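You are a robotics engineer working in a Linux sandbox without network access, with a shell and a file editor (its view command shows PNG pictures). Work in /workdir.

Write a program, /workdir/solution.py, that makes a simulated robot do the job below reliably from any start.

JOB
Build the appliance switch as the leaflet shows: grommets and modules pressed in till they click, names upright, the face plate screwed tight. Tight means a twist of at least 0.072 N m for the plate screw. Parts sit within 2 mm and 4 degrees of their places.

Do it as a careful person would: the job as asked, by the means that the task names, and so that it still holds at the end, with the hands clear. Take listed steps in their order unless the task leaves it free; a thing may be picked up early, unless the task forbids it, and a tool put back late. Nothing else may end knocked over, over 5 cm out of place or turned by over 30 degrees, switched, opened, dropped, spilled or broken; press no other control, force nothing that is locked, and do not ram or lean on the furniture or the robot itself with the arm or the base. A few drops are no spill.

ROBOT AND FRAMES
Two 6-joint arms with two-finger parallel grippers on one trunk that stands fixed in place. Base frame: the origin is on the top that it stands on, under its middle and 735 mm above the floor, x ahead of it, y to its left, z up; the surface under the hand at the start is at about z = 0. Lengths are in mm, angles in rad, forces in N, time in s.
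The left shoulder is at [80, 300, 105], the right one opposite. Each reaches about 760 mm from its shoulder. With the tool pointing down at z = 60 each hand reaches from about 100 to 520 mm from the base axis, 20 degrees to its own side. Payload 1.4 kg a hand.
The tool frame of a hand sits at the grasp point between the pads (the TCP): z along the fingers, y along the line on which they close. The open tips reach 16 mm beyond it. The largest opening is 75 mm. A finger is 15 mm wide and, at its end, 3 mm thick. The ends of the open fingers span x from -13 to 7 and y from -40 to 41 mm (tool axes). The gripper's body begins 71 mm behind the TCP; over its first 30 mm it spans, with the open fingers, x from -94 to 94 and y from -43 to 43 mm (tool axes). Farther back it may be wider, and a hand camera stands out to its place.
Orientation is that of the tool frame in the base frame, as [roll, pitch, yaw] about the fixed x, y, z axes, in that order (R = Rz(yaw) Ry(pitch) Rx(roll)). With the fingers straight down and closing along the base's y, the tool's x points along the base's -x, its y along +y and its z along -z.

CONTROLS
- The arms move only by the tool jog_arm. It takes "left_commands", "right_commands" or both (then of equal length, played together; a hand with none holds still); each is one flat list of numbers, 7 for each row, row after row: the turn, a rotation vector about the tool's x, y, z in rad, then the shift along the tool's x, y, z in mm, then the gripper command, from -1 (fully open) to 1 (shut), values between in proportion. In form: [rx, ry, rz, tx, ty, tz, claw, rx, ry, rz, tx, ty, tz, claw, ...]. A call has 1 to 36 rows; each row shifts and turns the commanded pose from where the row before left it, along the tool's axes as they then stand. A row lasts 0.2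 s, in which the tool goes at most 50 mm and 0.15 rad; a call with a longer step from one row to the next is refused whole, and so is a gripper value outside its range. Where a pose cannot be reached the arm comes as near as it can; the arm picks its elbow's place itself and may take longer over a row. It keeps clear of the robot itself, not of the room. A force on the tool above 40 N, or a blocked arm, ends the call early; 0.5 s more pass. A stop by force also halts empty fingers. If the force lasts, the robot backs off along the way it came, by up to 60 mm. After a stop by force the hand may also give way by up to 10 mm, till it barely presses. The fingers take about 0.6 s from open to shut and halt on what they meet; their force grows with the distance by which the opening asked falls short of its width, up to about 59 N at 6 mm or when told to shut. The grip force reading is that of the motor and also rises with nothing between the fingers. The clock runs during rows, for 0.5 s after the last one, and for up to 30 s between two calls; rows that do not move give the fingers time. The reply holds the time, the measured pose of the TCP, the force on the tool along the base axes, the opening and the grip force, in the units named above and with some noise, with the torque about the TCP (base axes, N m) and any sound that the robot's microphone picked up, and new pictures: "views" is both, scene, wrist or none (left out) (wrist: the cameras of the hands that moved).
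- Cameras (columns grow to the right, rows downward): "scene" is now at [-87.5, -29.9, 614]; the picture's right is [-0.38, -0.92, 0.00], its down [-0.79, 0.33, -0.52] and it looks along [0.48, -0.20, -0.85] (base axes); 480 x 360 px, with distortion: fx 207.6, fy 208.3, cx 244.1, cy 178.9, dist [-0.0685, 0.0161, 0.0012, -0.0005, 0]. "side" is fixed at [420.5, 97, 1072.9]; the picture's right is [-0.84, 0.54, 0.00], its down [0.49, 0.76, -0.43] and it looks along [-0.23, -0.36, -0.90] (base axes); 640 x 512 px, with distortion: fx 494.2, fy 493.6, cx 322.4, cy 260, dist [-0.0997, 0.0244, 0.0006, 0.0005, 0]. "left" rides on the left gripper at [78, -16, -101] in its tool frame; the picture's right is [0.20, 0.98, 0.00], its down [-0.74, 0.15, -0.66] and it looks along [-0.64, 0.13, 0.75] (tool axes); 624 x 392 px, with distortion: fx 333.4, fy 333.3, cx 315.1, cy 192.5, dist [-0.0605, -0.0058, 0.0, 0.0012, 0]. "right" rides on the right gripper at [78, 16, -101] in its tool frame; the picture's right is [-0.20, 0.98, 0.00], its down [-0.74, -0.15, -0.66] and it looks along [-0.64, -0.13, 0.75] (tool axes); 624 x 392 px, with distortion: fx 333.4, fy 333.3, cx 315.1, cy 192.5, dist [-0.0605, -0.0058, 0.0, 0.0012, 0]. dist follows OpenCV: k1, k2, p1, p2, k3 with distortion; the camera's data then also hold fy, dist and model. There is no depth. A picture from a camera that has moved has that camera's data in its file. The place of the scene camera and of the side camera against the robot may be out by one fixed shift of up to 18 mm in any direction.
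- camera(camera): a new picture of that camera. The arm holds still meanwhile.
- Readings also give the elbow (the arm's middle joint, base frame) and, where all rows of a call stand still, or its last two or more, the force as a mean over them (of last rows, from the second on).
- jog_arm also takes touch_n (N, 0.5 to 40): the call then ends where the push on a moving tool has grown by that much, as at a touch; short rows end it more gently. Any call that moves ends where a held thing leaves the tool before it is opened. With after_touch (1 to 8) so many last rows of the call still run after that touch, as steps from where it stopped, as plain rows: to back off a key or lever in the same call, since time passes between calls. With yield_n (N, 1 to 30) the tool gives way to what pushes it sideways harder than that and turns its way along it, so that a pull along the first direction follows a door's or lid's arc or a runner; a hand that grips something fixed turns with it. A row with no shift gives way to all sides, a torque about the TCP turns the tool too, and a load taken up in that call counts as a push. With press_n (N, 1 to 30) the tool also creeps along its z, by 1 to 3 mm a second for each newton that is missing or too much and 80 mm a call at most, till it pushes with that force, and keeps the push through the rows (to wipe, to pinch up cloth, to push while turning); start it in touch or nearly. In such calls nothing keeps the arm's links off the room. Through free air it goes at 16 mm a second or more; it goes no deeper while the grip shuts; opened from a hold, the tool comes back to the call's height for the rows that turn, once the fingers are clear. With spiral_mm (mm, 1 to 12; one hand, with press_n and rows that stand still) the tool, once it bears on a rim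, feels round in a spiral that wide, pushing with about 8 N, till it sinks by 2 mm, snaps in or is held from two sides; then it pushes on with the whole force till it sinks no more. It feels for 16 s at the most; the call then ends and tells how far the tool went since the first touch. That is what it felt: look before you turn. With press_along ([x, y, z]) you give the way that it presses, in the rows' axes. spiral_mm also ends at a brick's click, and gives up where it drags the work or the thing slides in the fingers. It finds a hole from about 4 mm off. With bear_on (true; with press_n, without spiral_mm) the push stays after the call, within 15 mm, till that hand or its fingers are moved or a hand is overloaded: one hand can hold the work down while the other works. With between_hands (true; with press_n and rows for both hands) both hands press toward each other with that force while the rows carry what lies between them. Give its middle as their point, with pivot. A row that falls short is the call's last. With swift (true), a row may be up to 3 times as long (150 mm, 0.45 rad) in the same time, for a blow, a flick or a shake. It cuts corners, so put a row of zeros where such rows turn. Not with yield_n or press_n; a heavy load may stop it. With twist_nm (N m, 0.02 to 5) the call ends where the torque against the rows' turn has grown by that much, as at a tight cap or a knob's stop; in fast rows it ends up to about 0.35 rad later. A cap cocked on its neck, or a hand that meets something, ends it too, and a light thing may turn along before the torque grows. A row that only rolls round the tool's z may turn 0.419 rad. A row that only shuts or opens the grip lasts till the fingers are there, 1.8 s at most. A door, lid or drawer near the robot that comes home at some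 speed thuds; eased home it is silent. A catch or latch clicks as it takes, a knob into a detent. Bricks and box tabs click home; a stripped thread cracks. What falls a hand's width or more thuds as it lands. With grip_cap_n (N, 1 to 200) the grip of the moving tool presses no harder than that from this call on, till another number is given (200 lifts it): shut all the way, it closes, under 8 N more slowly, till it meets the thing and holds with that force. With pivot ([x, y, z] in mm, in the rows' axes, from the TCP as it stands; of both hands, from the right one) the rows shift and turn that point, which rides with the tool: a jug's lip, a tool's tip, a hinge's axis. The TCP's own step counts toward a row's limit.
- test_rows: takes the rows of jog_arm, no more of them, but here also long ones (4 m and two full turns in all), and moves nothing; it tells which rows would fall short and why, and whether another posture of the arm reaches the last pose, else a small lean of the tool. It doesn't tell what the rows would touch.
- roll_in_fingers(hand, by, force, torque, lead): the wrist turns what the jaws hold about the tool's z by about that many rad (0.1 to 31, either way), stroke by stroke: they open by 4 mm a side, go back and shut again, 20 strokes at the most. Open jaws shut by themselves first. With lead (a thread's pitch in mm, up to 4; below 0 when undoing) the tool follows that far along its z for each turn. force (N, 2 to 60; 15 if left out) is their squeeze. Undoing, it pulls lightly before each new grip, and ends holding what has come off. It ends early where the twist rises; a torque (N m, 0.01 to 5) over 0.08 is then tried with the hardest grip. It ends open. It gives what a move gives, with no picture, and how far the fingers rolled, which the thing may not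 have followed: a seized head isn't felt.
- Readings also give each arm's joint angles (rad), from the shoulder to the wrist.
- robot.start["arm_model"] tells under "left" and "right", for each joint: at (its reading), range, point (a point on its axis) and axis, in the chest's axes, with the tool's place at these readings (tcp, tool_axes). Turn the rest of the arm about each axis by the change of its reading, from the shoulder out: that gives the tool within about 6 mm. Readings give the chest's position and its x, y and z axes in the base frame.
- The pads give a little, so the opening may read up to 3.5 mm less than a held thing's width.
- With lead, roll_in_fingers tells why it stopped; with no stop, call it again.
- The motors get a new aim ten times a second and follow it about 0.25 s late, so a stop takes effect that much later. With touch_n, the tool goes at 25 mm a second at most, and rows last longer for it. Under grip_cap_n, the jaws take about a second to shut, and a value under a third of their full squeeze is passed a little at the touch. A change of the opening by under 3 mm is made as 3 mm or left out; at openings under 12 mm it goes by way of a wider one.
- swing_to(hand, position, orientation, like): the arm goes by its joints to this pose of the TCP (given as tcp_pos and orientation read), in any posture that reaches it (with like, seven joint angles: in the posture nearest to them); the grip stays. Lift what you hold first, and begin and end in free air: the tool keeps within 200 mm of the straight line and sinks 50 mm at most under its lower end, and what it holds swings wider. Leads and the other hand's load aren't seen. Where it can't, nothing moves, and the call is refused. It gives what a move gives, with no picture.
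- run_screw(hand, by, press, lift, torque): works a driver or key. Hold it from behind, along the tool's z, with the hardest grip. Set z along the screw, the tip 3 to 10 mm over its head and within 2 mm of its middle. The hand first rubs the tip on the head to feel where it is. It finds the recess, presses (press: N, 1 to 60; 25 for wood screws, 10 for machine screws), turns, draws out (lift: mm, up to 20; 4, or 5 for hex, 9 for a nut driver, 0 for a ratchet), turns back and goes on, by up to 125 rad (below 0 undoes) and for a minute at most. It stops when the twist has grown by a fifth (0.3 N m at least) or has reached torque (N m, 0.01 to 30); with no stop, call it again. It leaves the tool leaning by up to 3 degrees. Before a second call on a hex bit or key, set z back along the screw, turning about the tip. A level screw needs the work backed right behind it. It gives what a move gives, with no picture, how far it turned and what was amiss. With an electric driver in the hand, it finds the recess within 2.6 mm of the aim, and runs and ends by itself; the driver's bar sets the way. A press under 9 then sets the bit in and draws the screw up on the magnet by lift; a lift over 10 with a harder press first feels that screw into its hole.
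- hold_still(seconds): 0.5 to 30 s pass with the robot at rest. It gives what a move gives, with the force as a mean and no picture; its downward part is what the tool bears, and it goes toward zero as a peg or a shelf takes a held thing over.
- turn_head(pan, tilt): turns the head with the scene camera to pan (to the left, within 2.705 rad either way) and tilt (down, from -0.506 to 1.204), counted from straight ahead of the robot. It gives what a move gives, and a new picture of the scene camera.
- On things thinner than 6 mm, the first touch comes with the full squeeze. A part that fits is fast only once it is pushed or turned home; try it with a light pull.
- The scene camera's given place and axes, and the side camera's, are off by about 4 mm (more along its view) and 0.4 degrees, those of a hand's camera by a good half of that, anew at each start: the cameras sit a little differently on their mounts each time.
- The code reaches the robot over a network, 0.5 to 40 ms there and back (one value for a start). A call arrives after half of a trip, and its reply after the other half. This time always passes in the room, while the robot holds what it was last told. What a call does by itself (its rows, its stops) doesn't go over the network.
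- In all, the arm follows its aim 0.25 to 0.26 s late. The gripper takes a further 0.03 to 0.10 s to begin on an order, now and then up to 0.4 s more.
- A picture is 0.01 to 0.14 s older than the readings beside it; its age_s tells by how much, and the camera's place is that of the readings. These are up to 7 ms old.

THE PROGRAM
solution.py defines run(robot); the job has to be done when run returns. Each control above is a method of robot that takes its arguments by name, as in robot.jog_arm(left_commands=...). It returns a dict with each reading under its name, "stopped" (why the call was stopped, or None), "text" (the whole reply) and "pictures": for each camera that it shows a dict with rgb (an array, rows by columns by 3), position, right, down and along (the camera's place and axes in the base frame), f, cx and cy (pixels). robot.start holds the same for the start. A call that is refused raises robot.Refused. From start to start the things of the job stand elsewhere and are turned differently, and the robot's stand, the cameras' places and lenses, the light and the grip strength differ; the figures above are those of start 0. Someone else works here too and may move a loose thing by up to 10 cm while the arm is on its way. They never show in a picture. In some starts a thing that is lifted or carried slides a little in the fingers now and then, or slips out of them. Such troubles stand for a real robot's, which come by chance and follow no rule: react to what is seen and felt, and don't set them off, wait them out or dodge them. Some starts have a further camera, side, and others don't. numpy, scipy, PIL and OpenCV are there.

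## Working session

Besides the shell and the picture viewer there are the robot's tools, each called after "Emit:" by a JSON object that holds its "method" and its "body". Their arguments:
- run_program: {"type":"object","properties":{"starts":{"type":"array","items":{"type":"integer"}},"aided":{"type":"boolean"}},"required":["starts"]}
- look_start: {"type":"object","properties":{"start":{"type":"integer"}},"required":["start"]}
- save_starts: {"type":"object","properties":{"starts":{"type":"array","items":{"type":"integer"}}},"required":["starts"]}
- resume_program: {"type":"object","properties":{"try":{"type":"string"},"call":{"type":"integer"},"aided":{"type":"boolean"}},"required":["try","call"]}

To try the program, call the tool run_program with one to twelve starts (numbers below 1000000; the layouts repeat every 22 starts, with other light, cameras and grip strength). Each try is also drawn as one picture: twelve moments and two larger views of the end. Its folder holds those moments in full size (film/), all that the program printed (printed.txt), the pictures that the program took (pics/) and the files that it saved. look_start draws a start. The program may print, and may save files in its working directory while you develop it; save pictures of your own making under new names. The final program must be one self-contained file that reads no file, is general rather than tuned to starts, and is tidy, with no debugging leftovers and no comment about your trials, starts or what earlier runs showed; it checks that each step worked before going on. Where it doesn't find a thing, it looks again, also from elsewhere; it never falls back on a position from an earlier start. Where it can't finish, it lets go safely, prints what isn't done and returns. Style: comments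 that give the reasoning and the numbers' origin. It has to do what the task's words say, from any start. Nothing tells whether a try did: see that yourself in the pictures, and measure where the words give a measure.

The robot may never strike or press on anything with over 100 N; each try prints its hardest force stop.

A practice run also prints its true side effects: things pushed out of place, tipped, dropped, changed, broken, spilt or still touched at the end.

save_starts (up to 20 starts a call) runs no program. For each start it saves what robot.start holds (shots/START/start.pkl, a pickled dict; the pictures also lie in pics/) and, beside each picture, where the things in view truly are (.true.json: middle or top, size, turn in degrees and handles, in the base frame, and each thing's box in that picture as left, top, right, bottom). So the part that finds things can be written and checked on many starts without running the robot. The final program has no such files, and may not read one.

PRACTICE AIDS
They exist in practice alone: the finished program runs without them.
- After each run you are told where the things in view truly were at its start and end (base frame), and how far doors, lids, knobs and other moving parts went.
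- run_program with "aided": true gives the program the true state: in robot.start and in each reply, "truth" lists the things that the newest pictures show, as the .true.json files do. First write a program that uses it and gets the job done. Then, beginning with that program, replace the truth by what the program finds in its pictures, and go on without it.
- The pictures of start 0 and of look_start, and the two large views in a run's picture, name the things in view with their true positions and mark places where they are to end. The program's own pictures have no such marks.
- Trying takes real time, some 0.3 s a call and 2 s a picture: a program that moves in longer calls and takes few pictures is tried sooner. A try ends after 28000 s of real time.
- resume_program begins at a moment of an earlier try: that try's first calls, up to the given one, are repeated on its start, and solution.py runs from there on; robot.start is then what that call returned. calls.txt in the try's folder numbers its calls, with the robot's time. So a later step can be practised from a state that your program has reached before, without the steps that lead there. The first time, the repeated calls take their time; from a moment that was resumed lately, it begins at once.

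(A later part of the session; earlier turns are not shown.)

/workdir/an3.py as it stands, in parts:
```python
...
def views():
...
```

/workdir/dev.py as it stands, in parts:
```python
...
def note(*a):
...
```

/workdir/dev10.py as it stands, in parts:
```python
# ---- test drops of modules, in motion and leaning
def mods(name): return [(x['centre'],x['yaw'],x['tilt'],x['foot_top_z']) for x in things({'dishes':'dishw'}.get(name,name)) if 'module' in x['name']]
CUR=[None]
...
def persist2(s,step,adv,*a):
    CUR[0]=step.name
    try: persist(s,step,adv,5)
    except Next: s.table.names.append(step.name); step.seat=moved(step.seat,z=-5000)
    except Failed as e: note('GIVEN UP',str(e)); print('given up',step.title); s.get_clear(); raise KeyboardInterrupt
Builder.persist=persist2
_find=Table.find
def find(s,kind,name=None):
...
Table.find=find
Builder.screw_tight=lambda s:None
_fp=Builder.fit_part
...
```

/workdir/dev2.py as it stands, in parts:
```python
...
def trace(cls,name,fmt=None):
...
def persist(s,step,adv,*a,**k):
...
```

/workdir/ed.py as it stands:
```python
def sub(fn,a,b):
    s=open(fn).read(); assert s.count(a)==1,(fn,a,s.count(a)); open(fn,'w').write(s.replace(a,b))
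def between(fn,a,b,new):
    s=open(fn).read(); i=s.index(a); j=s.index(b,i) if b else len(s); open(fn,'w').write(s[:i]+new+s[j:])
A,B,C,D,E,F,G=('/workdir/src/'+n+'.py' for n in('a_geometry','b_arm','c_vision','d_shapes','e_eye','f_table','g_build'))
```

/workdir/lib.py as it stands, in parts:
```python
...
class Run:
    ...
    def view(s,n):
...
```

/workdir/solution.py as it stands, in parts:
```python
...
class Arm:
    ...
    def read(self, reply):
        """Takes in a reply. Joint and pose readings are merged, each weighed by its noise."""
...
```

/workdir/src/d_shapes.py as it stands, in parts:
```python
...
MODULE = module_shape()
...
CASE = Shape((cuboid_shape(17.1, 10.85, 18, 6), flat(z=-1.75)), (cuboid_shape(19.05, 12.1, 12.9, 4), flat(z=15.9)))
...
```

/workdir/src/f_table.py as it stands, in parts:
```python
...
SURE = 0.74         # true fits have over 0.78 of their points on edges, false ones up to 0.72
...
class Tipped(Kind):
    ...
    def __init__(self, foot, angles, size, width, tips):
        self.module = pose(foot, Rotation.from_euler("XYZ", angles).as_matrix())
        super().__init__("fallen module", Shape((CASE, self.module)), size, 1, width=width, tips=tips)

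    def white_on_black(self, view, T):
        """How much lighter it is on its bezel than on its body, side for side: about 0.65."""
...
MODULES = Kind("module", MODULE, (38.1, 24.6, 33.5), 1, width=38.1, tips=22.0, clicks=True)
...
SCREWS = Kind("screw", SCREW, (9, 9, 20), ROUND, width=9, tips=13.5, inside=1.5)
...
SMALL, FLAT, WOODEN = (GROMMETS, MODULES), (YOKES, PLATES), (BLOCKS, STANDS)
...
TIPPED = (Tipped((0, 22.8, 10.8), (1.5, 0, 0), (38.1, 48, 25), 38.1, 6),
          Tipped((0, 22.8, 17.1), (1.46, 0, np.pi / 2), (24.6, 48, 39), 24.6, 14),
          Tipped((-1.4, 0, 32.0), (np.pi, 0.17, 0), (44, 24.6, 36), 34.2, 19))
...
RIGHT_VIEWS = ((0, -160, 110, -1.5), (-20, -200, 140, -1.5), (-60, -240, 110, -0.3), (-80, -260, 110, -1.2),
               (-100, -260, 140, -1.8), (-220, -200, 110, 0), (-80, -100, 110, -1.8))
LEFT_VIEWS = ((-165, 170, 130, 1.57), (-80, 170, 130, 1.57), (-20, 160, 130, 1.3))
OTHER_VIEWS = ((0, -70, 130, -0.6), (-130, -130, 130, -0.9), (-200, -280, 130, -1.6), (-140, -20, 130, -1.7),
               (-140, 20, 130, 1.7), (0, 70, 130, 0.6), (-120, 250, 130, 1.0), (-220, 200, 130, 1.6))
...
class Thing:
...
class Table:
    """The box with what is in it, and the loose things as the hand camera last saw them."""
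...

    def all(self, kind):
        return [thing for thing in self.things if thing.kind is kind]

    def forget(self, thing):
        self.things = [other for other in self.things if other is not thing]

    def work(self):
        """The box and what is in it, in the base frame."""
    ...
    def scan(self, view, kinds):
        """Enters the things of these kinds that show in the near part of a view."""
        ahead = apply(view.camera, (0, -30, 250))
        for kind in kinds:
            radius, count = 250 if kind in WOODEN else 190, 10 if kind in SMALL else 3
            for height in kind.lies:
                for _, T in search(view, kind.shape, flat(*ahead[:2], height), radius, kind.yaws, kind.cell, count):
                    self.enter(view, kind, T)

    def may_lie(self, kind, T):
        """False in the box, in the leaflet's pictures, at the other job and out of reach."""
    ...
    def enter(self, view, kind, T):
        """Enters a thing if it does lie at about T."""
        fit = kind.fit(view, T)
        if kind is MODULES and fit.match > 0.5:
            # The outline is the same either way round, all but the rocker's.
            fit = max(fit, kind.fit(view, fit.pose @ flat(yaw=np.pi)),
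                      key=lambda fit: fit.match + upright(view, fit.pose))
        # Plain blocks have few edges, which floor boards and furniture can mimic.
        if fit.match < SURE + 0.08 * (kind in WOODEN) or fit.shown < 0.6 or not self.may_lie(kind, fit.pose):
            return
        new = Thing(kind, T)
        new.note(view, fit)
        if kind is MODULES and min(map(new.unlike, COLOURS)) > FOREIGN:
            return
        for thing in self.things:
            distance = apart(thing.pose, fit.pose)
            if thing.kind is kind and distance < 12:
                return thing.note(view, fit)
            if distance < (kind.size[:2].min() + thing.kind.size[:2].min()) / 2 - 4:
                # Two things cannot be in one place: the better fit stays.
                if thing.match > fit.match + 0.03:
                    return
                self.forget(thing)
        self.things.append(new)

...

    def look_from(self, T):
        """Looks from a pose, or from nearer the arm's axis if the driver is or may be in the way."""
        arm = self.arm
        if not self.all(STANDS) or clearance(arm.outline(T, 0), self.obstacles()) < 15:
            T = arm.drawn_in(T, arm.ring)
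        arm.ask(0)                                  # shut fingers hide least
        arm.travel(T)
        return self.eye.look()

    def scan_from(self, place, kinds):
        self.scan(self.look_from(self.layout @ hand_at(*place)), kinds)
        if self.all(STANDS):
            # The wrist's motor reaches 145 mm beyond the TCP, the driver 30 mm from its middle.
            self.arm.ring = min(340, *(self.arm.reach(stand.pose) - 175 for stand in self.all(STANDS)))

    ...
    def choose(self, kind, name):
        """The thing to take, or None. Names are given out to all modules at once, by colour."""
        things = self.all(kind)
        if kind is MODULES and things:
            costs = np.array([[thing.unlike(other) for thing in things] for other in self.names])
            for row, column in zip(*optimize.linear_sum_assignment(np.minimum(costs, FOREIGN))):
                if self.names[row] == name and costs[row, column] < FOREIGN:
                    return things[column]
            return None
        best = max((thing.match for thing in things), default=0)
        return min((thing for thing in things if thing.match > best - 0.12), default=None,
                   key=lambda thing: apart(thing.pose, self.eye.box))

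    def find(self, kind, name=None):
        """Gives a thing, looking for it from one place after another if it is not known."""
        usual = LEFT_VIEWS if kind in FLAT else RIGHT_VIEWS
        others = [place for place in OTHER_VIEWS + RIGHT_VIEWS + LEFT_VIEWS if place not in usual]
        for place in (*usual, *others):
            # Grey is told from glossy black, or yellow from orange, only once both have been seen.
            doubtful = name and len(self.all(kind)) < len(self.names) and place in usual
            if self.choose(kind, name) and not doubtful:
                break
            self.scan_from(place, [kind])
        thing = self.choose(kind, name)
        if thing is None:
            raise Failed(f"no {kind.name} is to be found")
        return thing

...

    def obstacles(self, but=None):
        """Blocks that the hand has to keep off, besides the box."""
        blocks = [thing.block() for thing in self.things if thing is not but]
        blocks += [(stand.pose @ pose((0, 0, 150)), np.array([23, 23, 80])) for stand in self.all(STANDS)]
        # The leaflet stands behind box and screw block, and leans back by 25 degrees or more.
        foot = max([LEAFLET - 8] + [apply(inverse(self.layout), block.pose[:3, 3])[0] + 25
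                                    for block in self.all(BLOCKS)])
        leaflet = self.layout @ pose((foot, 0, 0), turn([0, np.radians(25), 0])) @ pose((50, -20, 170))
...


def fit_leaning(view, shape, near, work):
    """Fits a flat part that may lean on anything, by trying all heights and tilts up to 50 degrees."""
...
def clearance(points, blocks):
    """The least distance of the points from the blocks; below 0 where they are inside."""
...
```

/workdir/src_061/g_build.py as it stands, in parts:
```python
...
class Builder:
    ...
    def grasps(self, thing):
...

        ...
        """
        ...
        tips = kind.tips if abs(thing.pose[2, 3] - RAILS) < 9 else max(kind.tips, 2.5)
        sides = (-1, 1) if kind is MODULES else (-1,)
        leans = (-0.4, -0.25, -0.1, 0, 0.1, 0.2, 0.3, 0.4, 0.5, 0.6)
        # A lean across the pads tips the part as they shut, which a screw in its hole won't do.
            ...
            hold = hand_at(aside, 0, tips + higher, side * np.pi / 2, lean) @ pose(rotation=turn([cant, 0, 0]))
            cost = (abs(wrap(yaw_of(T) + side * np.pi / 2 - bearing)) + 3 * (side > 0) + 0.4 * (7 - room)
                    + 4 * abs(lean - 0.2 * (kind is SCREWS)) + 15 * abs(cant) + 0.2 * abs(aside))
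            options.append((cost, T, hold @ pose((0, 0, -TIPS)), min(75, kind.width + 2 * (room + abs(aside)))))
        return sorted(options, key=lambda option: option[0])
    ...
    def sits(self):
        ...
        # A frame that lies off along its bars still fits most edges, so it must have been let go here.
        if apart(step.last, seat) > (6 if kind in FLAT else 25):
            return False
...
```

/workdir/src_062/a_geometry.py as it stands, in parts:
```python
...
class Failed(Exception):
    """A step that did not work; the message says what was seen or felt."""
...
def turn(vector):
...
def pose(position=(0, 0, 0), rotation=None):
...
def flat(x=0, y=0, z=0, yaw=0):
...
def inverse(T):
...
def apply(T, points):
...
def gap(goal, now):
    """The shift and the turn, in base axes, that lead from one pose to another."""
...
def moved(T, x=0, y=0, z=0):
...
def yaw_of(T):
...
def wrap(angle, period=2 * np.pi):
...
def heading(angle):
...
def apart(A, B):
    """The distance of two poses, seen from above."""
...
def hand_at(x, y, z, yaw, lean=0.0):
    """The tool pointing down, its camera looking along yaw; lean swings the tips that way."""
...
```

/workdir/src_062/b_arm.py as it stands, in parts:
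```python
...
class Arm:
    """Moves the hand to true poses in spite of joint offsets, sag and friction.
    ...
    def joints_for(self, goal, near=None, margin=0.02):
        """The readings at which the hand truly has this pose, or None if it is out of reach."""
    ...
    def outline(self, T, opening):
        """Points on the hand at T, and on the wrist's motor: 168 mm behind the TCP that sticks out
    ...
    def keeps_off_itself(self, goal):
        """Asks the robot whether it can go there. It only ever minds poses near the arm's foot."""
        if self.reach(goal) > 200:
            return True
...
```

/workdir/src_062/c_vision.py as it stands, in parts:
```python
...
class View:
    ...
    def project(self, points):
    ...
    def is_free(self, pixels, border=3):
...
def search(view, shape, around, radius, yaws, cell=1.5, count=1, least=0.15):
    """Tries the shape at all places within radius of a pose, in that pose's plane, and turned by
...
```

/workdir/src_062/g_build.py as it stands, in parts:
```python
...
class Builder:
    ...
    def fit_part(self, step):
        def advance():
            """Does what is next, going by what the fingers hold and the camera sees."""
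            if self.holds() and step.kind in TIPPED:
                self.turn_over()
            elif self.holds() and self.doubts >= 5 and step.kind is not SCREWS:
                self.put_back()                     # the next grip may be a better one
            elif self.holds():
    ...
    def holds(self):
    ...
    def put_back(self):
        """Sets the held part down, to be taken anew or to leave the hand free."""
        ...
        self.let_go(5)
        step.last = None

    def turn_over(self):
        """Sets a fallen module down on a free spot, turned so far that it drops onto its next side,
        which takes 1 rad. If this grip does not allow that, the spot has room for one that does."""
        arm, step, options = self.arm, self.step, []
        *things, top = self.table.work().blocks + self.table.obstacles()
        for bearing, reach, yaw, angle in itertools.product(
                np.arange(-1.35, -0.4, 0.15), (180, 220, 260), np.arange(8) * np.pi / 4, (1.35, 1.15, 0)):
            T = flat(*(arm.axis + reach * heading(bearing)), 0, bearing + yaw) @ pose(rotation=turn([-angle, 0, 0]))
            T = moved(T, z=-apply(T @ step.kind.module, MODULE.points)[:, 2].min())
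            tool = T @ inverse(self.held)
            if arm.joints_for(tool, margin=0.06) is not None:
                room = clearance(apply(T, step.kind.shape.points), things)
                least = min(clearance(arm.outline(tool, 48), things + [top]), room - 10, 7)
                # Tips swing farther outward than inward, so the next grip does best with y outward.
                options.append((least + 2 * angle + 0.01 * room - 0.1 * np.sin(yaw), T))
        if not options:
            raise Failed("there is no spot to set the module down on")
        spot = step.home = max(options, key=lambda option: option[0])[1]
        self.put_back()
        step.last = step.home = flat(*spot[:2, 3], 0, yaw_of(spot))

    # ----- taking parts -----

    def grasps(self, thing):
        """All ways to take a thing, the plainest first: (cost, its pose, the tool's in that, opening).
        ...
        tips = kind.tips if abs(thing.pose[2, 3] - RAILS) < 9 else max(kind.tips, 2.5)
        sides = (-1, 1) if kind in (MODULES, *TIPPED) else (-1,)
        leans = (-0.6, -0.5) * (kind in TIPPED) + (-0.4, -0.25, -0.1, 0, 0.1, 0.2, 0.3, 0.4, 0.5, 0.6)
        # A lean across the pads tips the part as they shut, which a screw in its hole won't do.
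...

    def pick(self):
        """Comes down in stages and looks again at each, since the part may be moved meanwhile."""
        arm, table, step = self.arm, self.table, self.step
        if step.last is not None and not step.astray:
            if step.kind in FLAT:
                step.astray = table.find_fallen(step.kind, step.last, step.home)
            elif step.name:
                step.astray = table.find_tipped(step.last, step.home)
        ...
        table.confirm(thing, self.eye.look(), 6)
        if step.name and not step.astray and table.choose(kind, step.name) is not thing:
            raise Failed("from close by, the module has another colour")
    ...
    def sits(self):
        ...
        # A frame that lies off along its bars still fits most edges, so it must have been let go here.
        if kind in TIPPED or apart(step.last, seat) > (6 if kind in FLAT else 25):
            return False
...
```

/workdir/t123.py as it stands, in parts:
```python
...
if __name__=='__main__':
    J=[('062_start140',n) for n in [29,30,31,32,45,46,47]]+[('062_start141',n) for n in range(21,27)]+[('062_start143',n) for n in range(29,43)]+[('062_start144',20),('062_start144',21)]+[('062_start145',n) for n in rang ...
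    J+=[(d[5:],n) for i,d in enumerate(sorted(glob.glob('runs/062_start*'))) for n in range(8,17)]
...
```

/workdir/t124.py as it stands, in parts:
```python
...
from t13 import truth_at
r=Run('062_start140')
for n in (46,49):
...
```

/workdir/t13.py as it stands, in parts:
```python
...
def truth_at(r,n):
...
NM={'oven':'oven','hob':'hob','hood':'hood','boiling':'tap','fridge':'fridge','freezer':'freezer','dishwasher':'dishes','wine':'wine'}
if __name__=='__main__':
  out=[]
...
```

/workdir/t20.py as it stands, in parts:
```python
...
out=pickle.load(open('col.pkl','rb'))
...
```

```bash
cd /workdir && cp src_061/g_build.py src/ && python - <<'E'
from ed import *
sub(F,'''size, 1, width=width, tips=tips)
''','''size, 1, width=width, tips=tips)
        self.cell = 1.5
''')
sub(F,'''    def all(self, kind):
        return [thing for thing in self.things if thing.kind is kind]

    def forget(self, thing):
        self.things = [other for other in self.things if other is not thing]
''','''    def all(self, *kinds):
        return [thing for thing in self.things if thing.kind in kinds]

    def forget(self, *things):
        self.things = [thing for thing in self.things if thing not in things]
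''')
sub(F,"10 if kind in SMALL else 3","10 if kind in SMALL + TIPPED else 3")
sub(F,'''        # Plain blocks have few edges, which floor boards and furniture can mimic.
        if fit.match < SURE + 0.08 * (kind in WOODEN) or fit.shown < 0.6 or not self.may_lie(kind, fit.pose):
            return
''','''        elif kind in TIPPED:
            # This outline is also much the same either way round, but not its shades.
            flipped = [kind.fit(view, guess) for _, guess in search(view, kind.shape, T, 15, [np.pi], kind.cell)]
            fit = max([fit, *flipped], key=lambda fit: fit.match + kind.white_on_black(view, fit.pose))
            if kind.white_on_black(view, fit.pose) < 0.5:
                return
        # Plain blocks have few edges, which floor boards and furniture can mimic.
        least = SURE + 0.08 * (kind in WOODEN + TIPPED)
        if fit.match < least or fit.shown < 0.6 or not self.may_lie(kind, fit.pose):
            return
''')
sub(F,'''        things = self.all(kind)
        if kind is MODULES and things:
''','''        things = self.all(kind)
        if kind is MODULES and len(things) < len(self.names) and self.all(*TIPPED):
            things = self.all(*TIPPED)              # one has to stand before its colour can be told
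        elif kind is MODULES and things:
''')
between(F,'    def find(self, kind, name=None):','    def obstacles(','''    def find(self, kind, name=None, first=()):
        """Gives a thing, looking for it from one place after another if it is not known."""
        usual = (*first, *(LEFT_VIEWS if kind in FLAT else RIGHT_VIEWS))
        others = [place for place in OTHER_VIEWS + RIGHT_VIEWS + LEFT_VIEWS if place not in usual]
        kinds = (MODULES, *TIPPED) if name else (kind,)
        for place in (*usual, *others):
            # Grey is told from glossy black, or yellow from orange, only once both have been seen.
            doubtful = name and len(self.all(*kinds)) < len(self.names) and place in usual
            if self.choose(kind, name) and not doubtful:
                break
            self.scan_from(place, kinds)
        thing = self.choose(kind, name)
        if thing is None:
            raise Failed(f"no {kind.name} is to be found")
        return thing

    def places_round(self, T):
        """Where the hand goes to see a spot from three sides."""
        spot = apply(inverse(self.layout), T[:3, 3])[:2]
        bearing = np.arctan2(*(T[:2, 3] - self.arm.axis)[::-1]) - yaw_of(self.layout)
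        return [(*(spot - 30 * heading(yaw)), 160, yaw) for yaw in bearing + np.array([0, -0.8, 0.8])]

    def find_fallen(self, kind, last, home):
        """Gives a flat part that has left the fingers on its way from home to last, or None.
        The hand stops late and the part slides off the box, so it may lie some way back."""
        back = moved(last, *gap(home, last)[:2] * 70 / max(apart(home, last), 70))
        for T in (last, back):
            for place in self.places_round(T):
                fit = fit_leaning(self.look_from(place), kind.shape, T, self.work())
                if fit and fit.match > 0.8:
                    return Thing(kind, fit.pose)

''')
sub(F,'''    def look_from(self, T):
        """Looks from a pose, or from nearer the arm's axis if the driver is or may be in the way."""
        arm = self.arm
''','''    def look_from(self, place):
        """Looks from a place, or from nearer the arm's axis if the driver is or may be in the way."""
        arm, T = self.arm, self.layout @ hand_at(*place)
''')
sub(F,"self.scan(self.look_from(self.layout @ hand_at(*place)), kinds)","self.scan(self.look_from(place), kinds)")
sub(B,'''It only ever minds poses near the arm's foot."""
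        if self.reach(goal) > 200:''','''It only minds a hand or wrist near the arm's foot."""
        if min(self.reach(goal), self.reach(goal @ pose((0, 0, -168)))) > 200:''')

sub(G,'''            if self.holds() and self.doubts >= 5 and step.kind is not SCREWS:
''','''            if self.holds() and step.kind in TIPPED:
                self.turn_over()
            elif self.holds() and self.doubts >= 5 and step.kind is not SCREWS:
''')
sub(G,'''        step.last = None

    # ----- taking parts''','''        step.last = None

    def turn_over(self):
        """Sets a fallen module down on a free spot, turned so far that it drops onto its next side,
        which takes 1 rad. If this grip does not allow that, the spot has room for one that does."""
        arm, step, options = self.arm, self.step, []
        *things, top = self.table.work().blocks + self.table.obstacles()
        for bearing, reach, yaw, angle in itertools.product(
                np.arange(-1.5, -0.4, 0.15), (200, 235, 270, 305), np.arange(8) * np.pi / 4, (1.35, 1.15, 0)):
            T = flat(*(arm.axis + reach * heading(bearing)), 0, bearing + yaw) @ pose(rotation=turn([-angle, 0, 0]))
            T = moved(T, z=-apply(T @ step.kind.module, np.vstack([CASE.points, MODULE.points]))[:, 2].min())
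            tool = T @ inverse(self.held)
            if arm.joints_for(tool, margin=0.06) is not None:
                room = clearance(apply(T, step.kind.shape.points), things)
                least = min(clearance(arm.outline(tool, 48), things + [top]), room - 10, 7)
                # Tips swing farther outward than inward, so the next grip does best with y outward.
                options.append((least + 2 * angle + 0.01 * room - 0.1 * np.sin(yaw), T))
        for _, spot in sorted(options, key=lambda option: -option[0]):
            if arm.keeps_off_itself(spot @ inverse(self.held)):
                step.home = spot
                self.put_back()
                step.last = step.home = flat(*spot[:2, 3], 0, yaw_of(spot))
                return
        raise Failed("there is no spot to set the module down on")

    # ----- taking parts''')
sub(G,'''        sides = (-1, 1) if kind is MODULES else (-1,)
        leans = (-0.4,''','''        sides = (-1, 1) if kind in (MODULES, *TIPPED) else (-1,)
        leans = (-0.6, -0.5) * (kind in TIPPED) + (-0.4,''')
sub(G,'''            cost = (abs(wrap(yaw_of(T) + side * np.pi / 2 - bearing)) + 3 * (side > 0) + 0.4 * (7 - room)
                    + 4 * abs(lean - 0.2 * (kind is SCREWS)) + 15 * abs(cant) + 0.2 * abs(aside))
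''','''            cost = (abs(wrap(yaw_of(T) + side * np.pi / 2 - bearing)) + 0.4 * (7 - room)
                    + 15 * abs(cant) + 0.2 * abs(aside))
            if kind in TIPPED:                      # what is to be turned over is best taken leaning the other way
                cost += 4 * (0.6 - side * lean)
            else:
                cost += 4 * abs(lean - 0.2 * (kind is SCREWS)) + 3 * (side > 0)
''')
sub(G,'''    def pick(self):
        """Comes down in stages and looks again at each, since the part may be moved meanwhile."""
        arm, table, step, kind = self.arm, self.table, self.step, self.step.kind
        if step.last is not None and not step.astray and kind in FLAT:
            step.astray = table.find_fallen(kind, step.last, step.home)
        thing = step.astray or table.find(kind, step.name)
''','''    def seek(self):
        """The thing to take for this step: its part, or a module that first has to be stood up."""
        table, step = self.table, self.step
        lost = step.last is not None and not step.astray
        if lost and step.kind in FLAT:
            step.astray = table.find_fallen(step.kind, step.last, step.home)
        elif lost and step.name:
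            # A module bounces and may knock others about, so all of them are looked for afresh.
            table.forget(*table.all(MODULES, *TIPPED))
            places, step.last = table.places_round(step.last), None
            return table.find(MODULES, step.name, places)
        return step.astray or table.find(MODULES if step.name else step.kind, step.name)

    def pick(self):
        """Comes down in stages and looks again at each, since the part may be moved meanwhile."""
        arm, table, step, thing = self.arm, self.table, self.step, self.seek()
        kind = step.kind = thing.kind
''')
sub(G,"table.choose(kind, step.name) is not thing:","table.choose(kind, step.name) is not thing:")
sub(G,"if step.name and not step.astray and table.choose","if kind is MODULES and not step.astray and table.choose")
sub(G,"        if apart(step.last, seat) > (6 if","        if kind in TIPPED or apart(step.last, seat) > (6 if")
E
grep -n "look_from\|\.forget(\|\.all(" src/*.py
cat > t125.py <<'E'
from lib import *
from t13 import truth_at
from multiprocessing import Pool
class A: 
    axis=np.array([80,-300.]); reach=Arm.reach
def job(a):
    d,ns=a; r=Run(d); out=[]
    class E: arm=A(); box=r.views[ns[0]]['box']
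    for n in ns:
        t=Table(E); t.layout=E.box; v=r.view(n); t0=time.time(); t.scan(v,(MODULES,*TIPPED)); sh=v.box@inverse(flat(355,-295))
        tt=[(apply(sh,x['centre']),x) for x in truth_at(r,n) if 'module' in x['name']]; res=[]
        for th in t.things:
            c=apply(th.pose@getattr(th.kind,'module',np.eye(4)),(0,0,16)); dd,x=min(((np.linalg.norm((c-p)[:2]),x) for p,x in tt),key=lambda a:a[0],default=(999,dict(tilt=-1)))
            if th.kind in TIPPED or dd>10 or x['tilt']>10: res.append(((MODULES,*TIPPED).index(th.kind),round(float(th.match),2),round(dd),x['tilt']))
        vis=[x['centre'] for p,x in tt if x['tilt']>30 and v.is_free(v.project(p)[None],20)[0]]
        if vis or res: out.append(f'{d} {n} {vis} {res} {time.time()-t0:.1f}s')
    return out
if __name__=='__main__':
    J=[('062_start140',[29,30,31,32,45,46,47,49]),('062_start141',range(21,27)),('062_start143',range(29,43)),('062_start144',[20,21]),('062_start145',range(20,26))]
    with Pool(2) as p:
        for o in p.map(job,J): print('\n'.join(o))
E
time python t125.py
```

```text
src/b_arm.py:103:        return q if ((q > low + margin) & (q < high - margin)).all() else None
src/f_table.py:214:                self.forget(thing)
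src/f_table.py:224:            self.forget(thing)
src/f_table.py:232:    def look_from(self, place):
src/f_table.py:235:        if not self.all(STANDS) or clearance(arm.outline(T, 0), self.obstacles()) < 15:
src/f_table.py:242:        self.scan(self.look_from(place), kinds)
src/f_table.py:243:        if self.all(STANDS):
src/f_table.py:245:            self.arm.ring = min(340, *(self.arm.reach(stand.pose) - 175 for stand in self.all(STANDS)))
src/f_table.py:250:            if not self.all(STANDS):
src/f_table.py:259:        things = self.all(kind)
src/f_table.py:260:        if kind is MODULES and len(things) < len(self.names) and self.all(*TIPPED):
src/f_table.py:261:            things = self.all(*TIPPED)              # one has to stand before its colour can be told
src/f_table.py:279:            doubtful = name and len(self.all(*kinds)) < len(self.names) and place in usual
src/f_table.py:300:                fit = fit_leaning(self.look_from(place), kind.shape, T, self.work())
src/f_table.py:307:        blocks += [(stand.pose @ pose((0, 0, 150)), np.array([23, 23, 80])) for stand in self.all(STANDS)]
src/f_table.py:310:                                    for block in self.all(BLOCKS)])
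src/g_build.py:280:            table.forget(*table.all(MODULES, *TIPPED))
src/g_build.py:313:        table.forget(thing)
062_start140 29 [[326.0, -550.0, 12.0]] [(1, 0.96, 2, 86)] 1.5s
062_start140 30 [[326.0, -550.0, 12.0]] [(1, 0.92, 2, 86)] 1.4s
062_start140 31 [[326.0, -550.0, 12.0]] [(1, 0.89, 2, 86)] 1.5s
062_start140 32 [[326.0, -550.0, 12.0]] [(1, 1.0, 2, 86)] 1.5s
062_start140 46 [[148.0, -418.0, 19.0]] [(2, 0.91, 3, 83)] 1.6s
062_start140 49 [[148.0, -418.0, 19.0]] [(2, 0.9, 2, 83)] 1.6s
062_start141 21 [[223.0, -391.0, 12.0]] [(1, 0.84, 2, 86)] 1.4s
062_start141 22 [[223.0, -391.0, 12.0]] [(1, 0.91, 2, 86)] 1.4s
062_start141 23 [[223.0, -391.0, 12.0]] [] 1.5s
062_start141 24 [[223.0, -391.0, 12.0]] [(1, 0.84, 1, 86)] 1.5s
062_start141 25 [[223.0, -391.0, 12.0]] [(1, 0.87, 3, 86)] 1.6s
062_start141 26 [[223.0, -391.0, 12.0]] [(1, 0.84, 2, 86)] 1.6s
062_start143 29 [[277.0, -490.0, 12.0]] [] 1.6s
062_start143 30 [[277.0, -490.0, 12.0]] [(1, 0.92, 3, 86)] 1.5s
062_start143 31 [[277.0, -490.0, 12.0]] [] 1.5s
062_start143 32 [[277.0, -490.0, 12.0]] [(1, 1.0, 2, 86)] 1.5s
062_start143 33 [[277.0, -490.0, 12.0]] [(1, 0.96, 3, 86)] 1.5s
062_start143 34 [] [(1, 0.88, 3, 86)] 1.5s
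062_start143 38 [[277.0, -490.0, 12.0]] [(1, 0.85, 2, 86)] 1.7s
062_start143 39 [[277.0, -490.0, 12.0]] [(1, 0.82, 2, 86)] 1.7s
062_start143 40 [[277.0, -490.0, 12.0]] [] 1.7s
062_start143 42 [[277.0, -490.0, 12.0]] [] 1.6s
062_start144 20 [[262.0, -429.0, 12.0]] [] 1.5s
062_start144 21 [[262.0, -429.0, 12.0]] [(1, 0.93, 4, 86)] 1.4s
062_start145 21 [[125.0, -426.0, 12.0]] [(1, 0.91, 4, 86)] 1.5s
062_start145 23 [] [(1, 0.95, 2, 86)] 1.6s
062_start145 24 [[125.0, -426.0, 12.0]] [(1, 0.95, 3, 86)] 1.6s
real	0m31.744s
user	0m55.289s
sys	0m0.793s
```

```bash
cd /workdir && python - <<'E'
from ed import *
sub(G,'''            places, step.last = table.places_round(step.last), None
            return table.find(MODULES, step.name, places)
''','''            thing = table.find(MODULES, step.name, table.places_round(step.last))
            step.last = step.home = None
            return thing
''')
sub(G,"                step.last = step.home = flat(*spot[:2, 3], 0, yaw_of(spot))\n","                step.last = spot\n")
sub(G,"        if kind in TIPPED or apart(step.last, seat) > (6 if","        if apart(step.last, seat) > (6 if")
X='/workdir/dev10.py'
between(X,'def mods(name)','_pb=','''def mods(): return [(x['name'].split()[0],x['centre'],x['yaw'],x['tilt']) for x in TRUE.values() if x['tilt']>10 or x['centre'][2]>22]
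CUR=[None]; TRUE={}
_sf=Table.scan_from
def scan_from(s,place,kinds):
    _sf(s,place,kinds); TRUE.update({x['name']:x for x in things('module')})
    if TIPPED[0] in kinds: note('   scan',len(s.all(MODULES)),[(TIPPED.index(t.kind),t.pose[:3,3].round(),round(float(t.match),2)) for t in s.all(*TIPPED)],'of',len(s.names))
Table.scan_from=scan_from
trace(Builder,'seek',lambda s,r:((MODULES,*TIPPED).index(r.kind),r.pose[:3,3].round(1),round(np.degrees(yaw_of(r.pose))),mods()) if s.step.name else None)
''')
between(X,'_find=Table.find','Builder.screw_tight','')
sub(X,"print('given up',step.title);","print('given up',step.title,mods());")
sub(X,"persist(s,step,adv,5)","persist(s,step,adv,4)")
E
cat src/*.py dev.py dev2.py dev10.py > solution.py && python -c "import ast;ast.parse(open('solution.py').read())" && python -m pyflakes solution.py 2>/dev/null | head; ls resume.txt
```

```text
ls: cannot access 'resume.txt': No such file or directory
```

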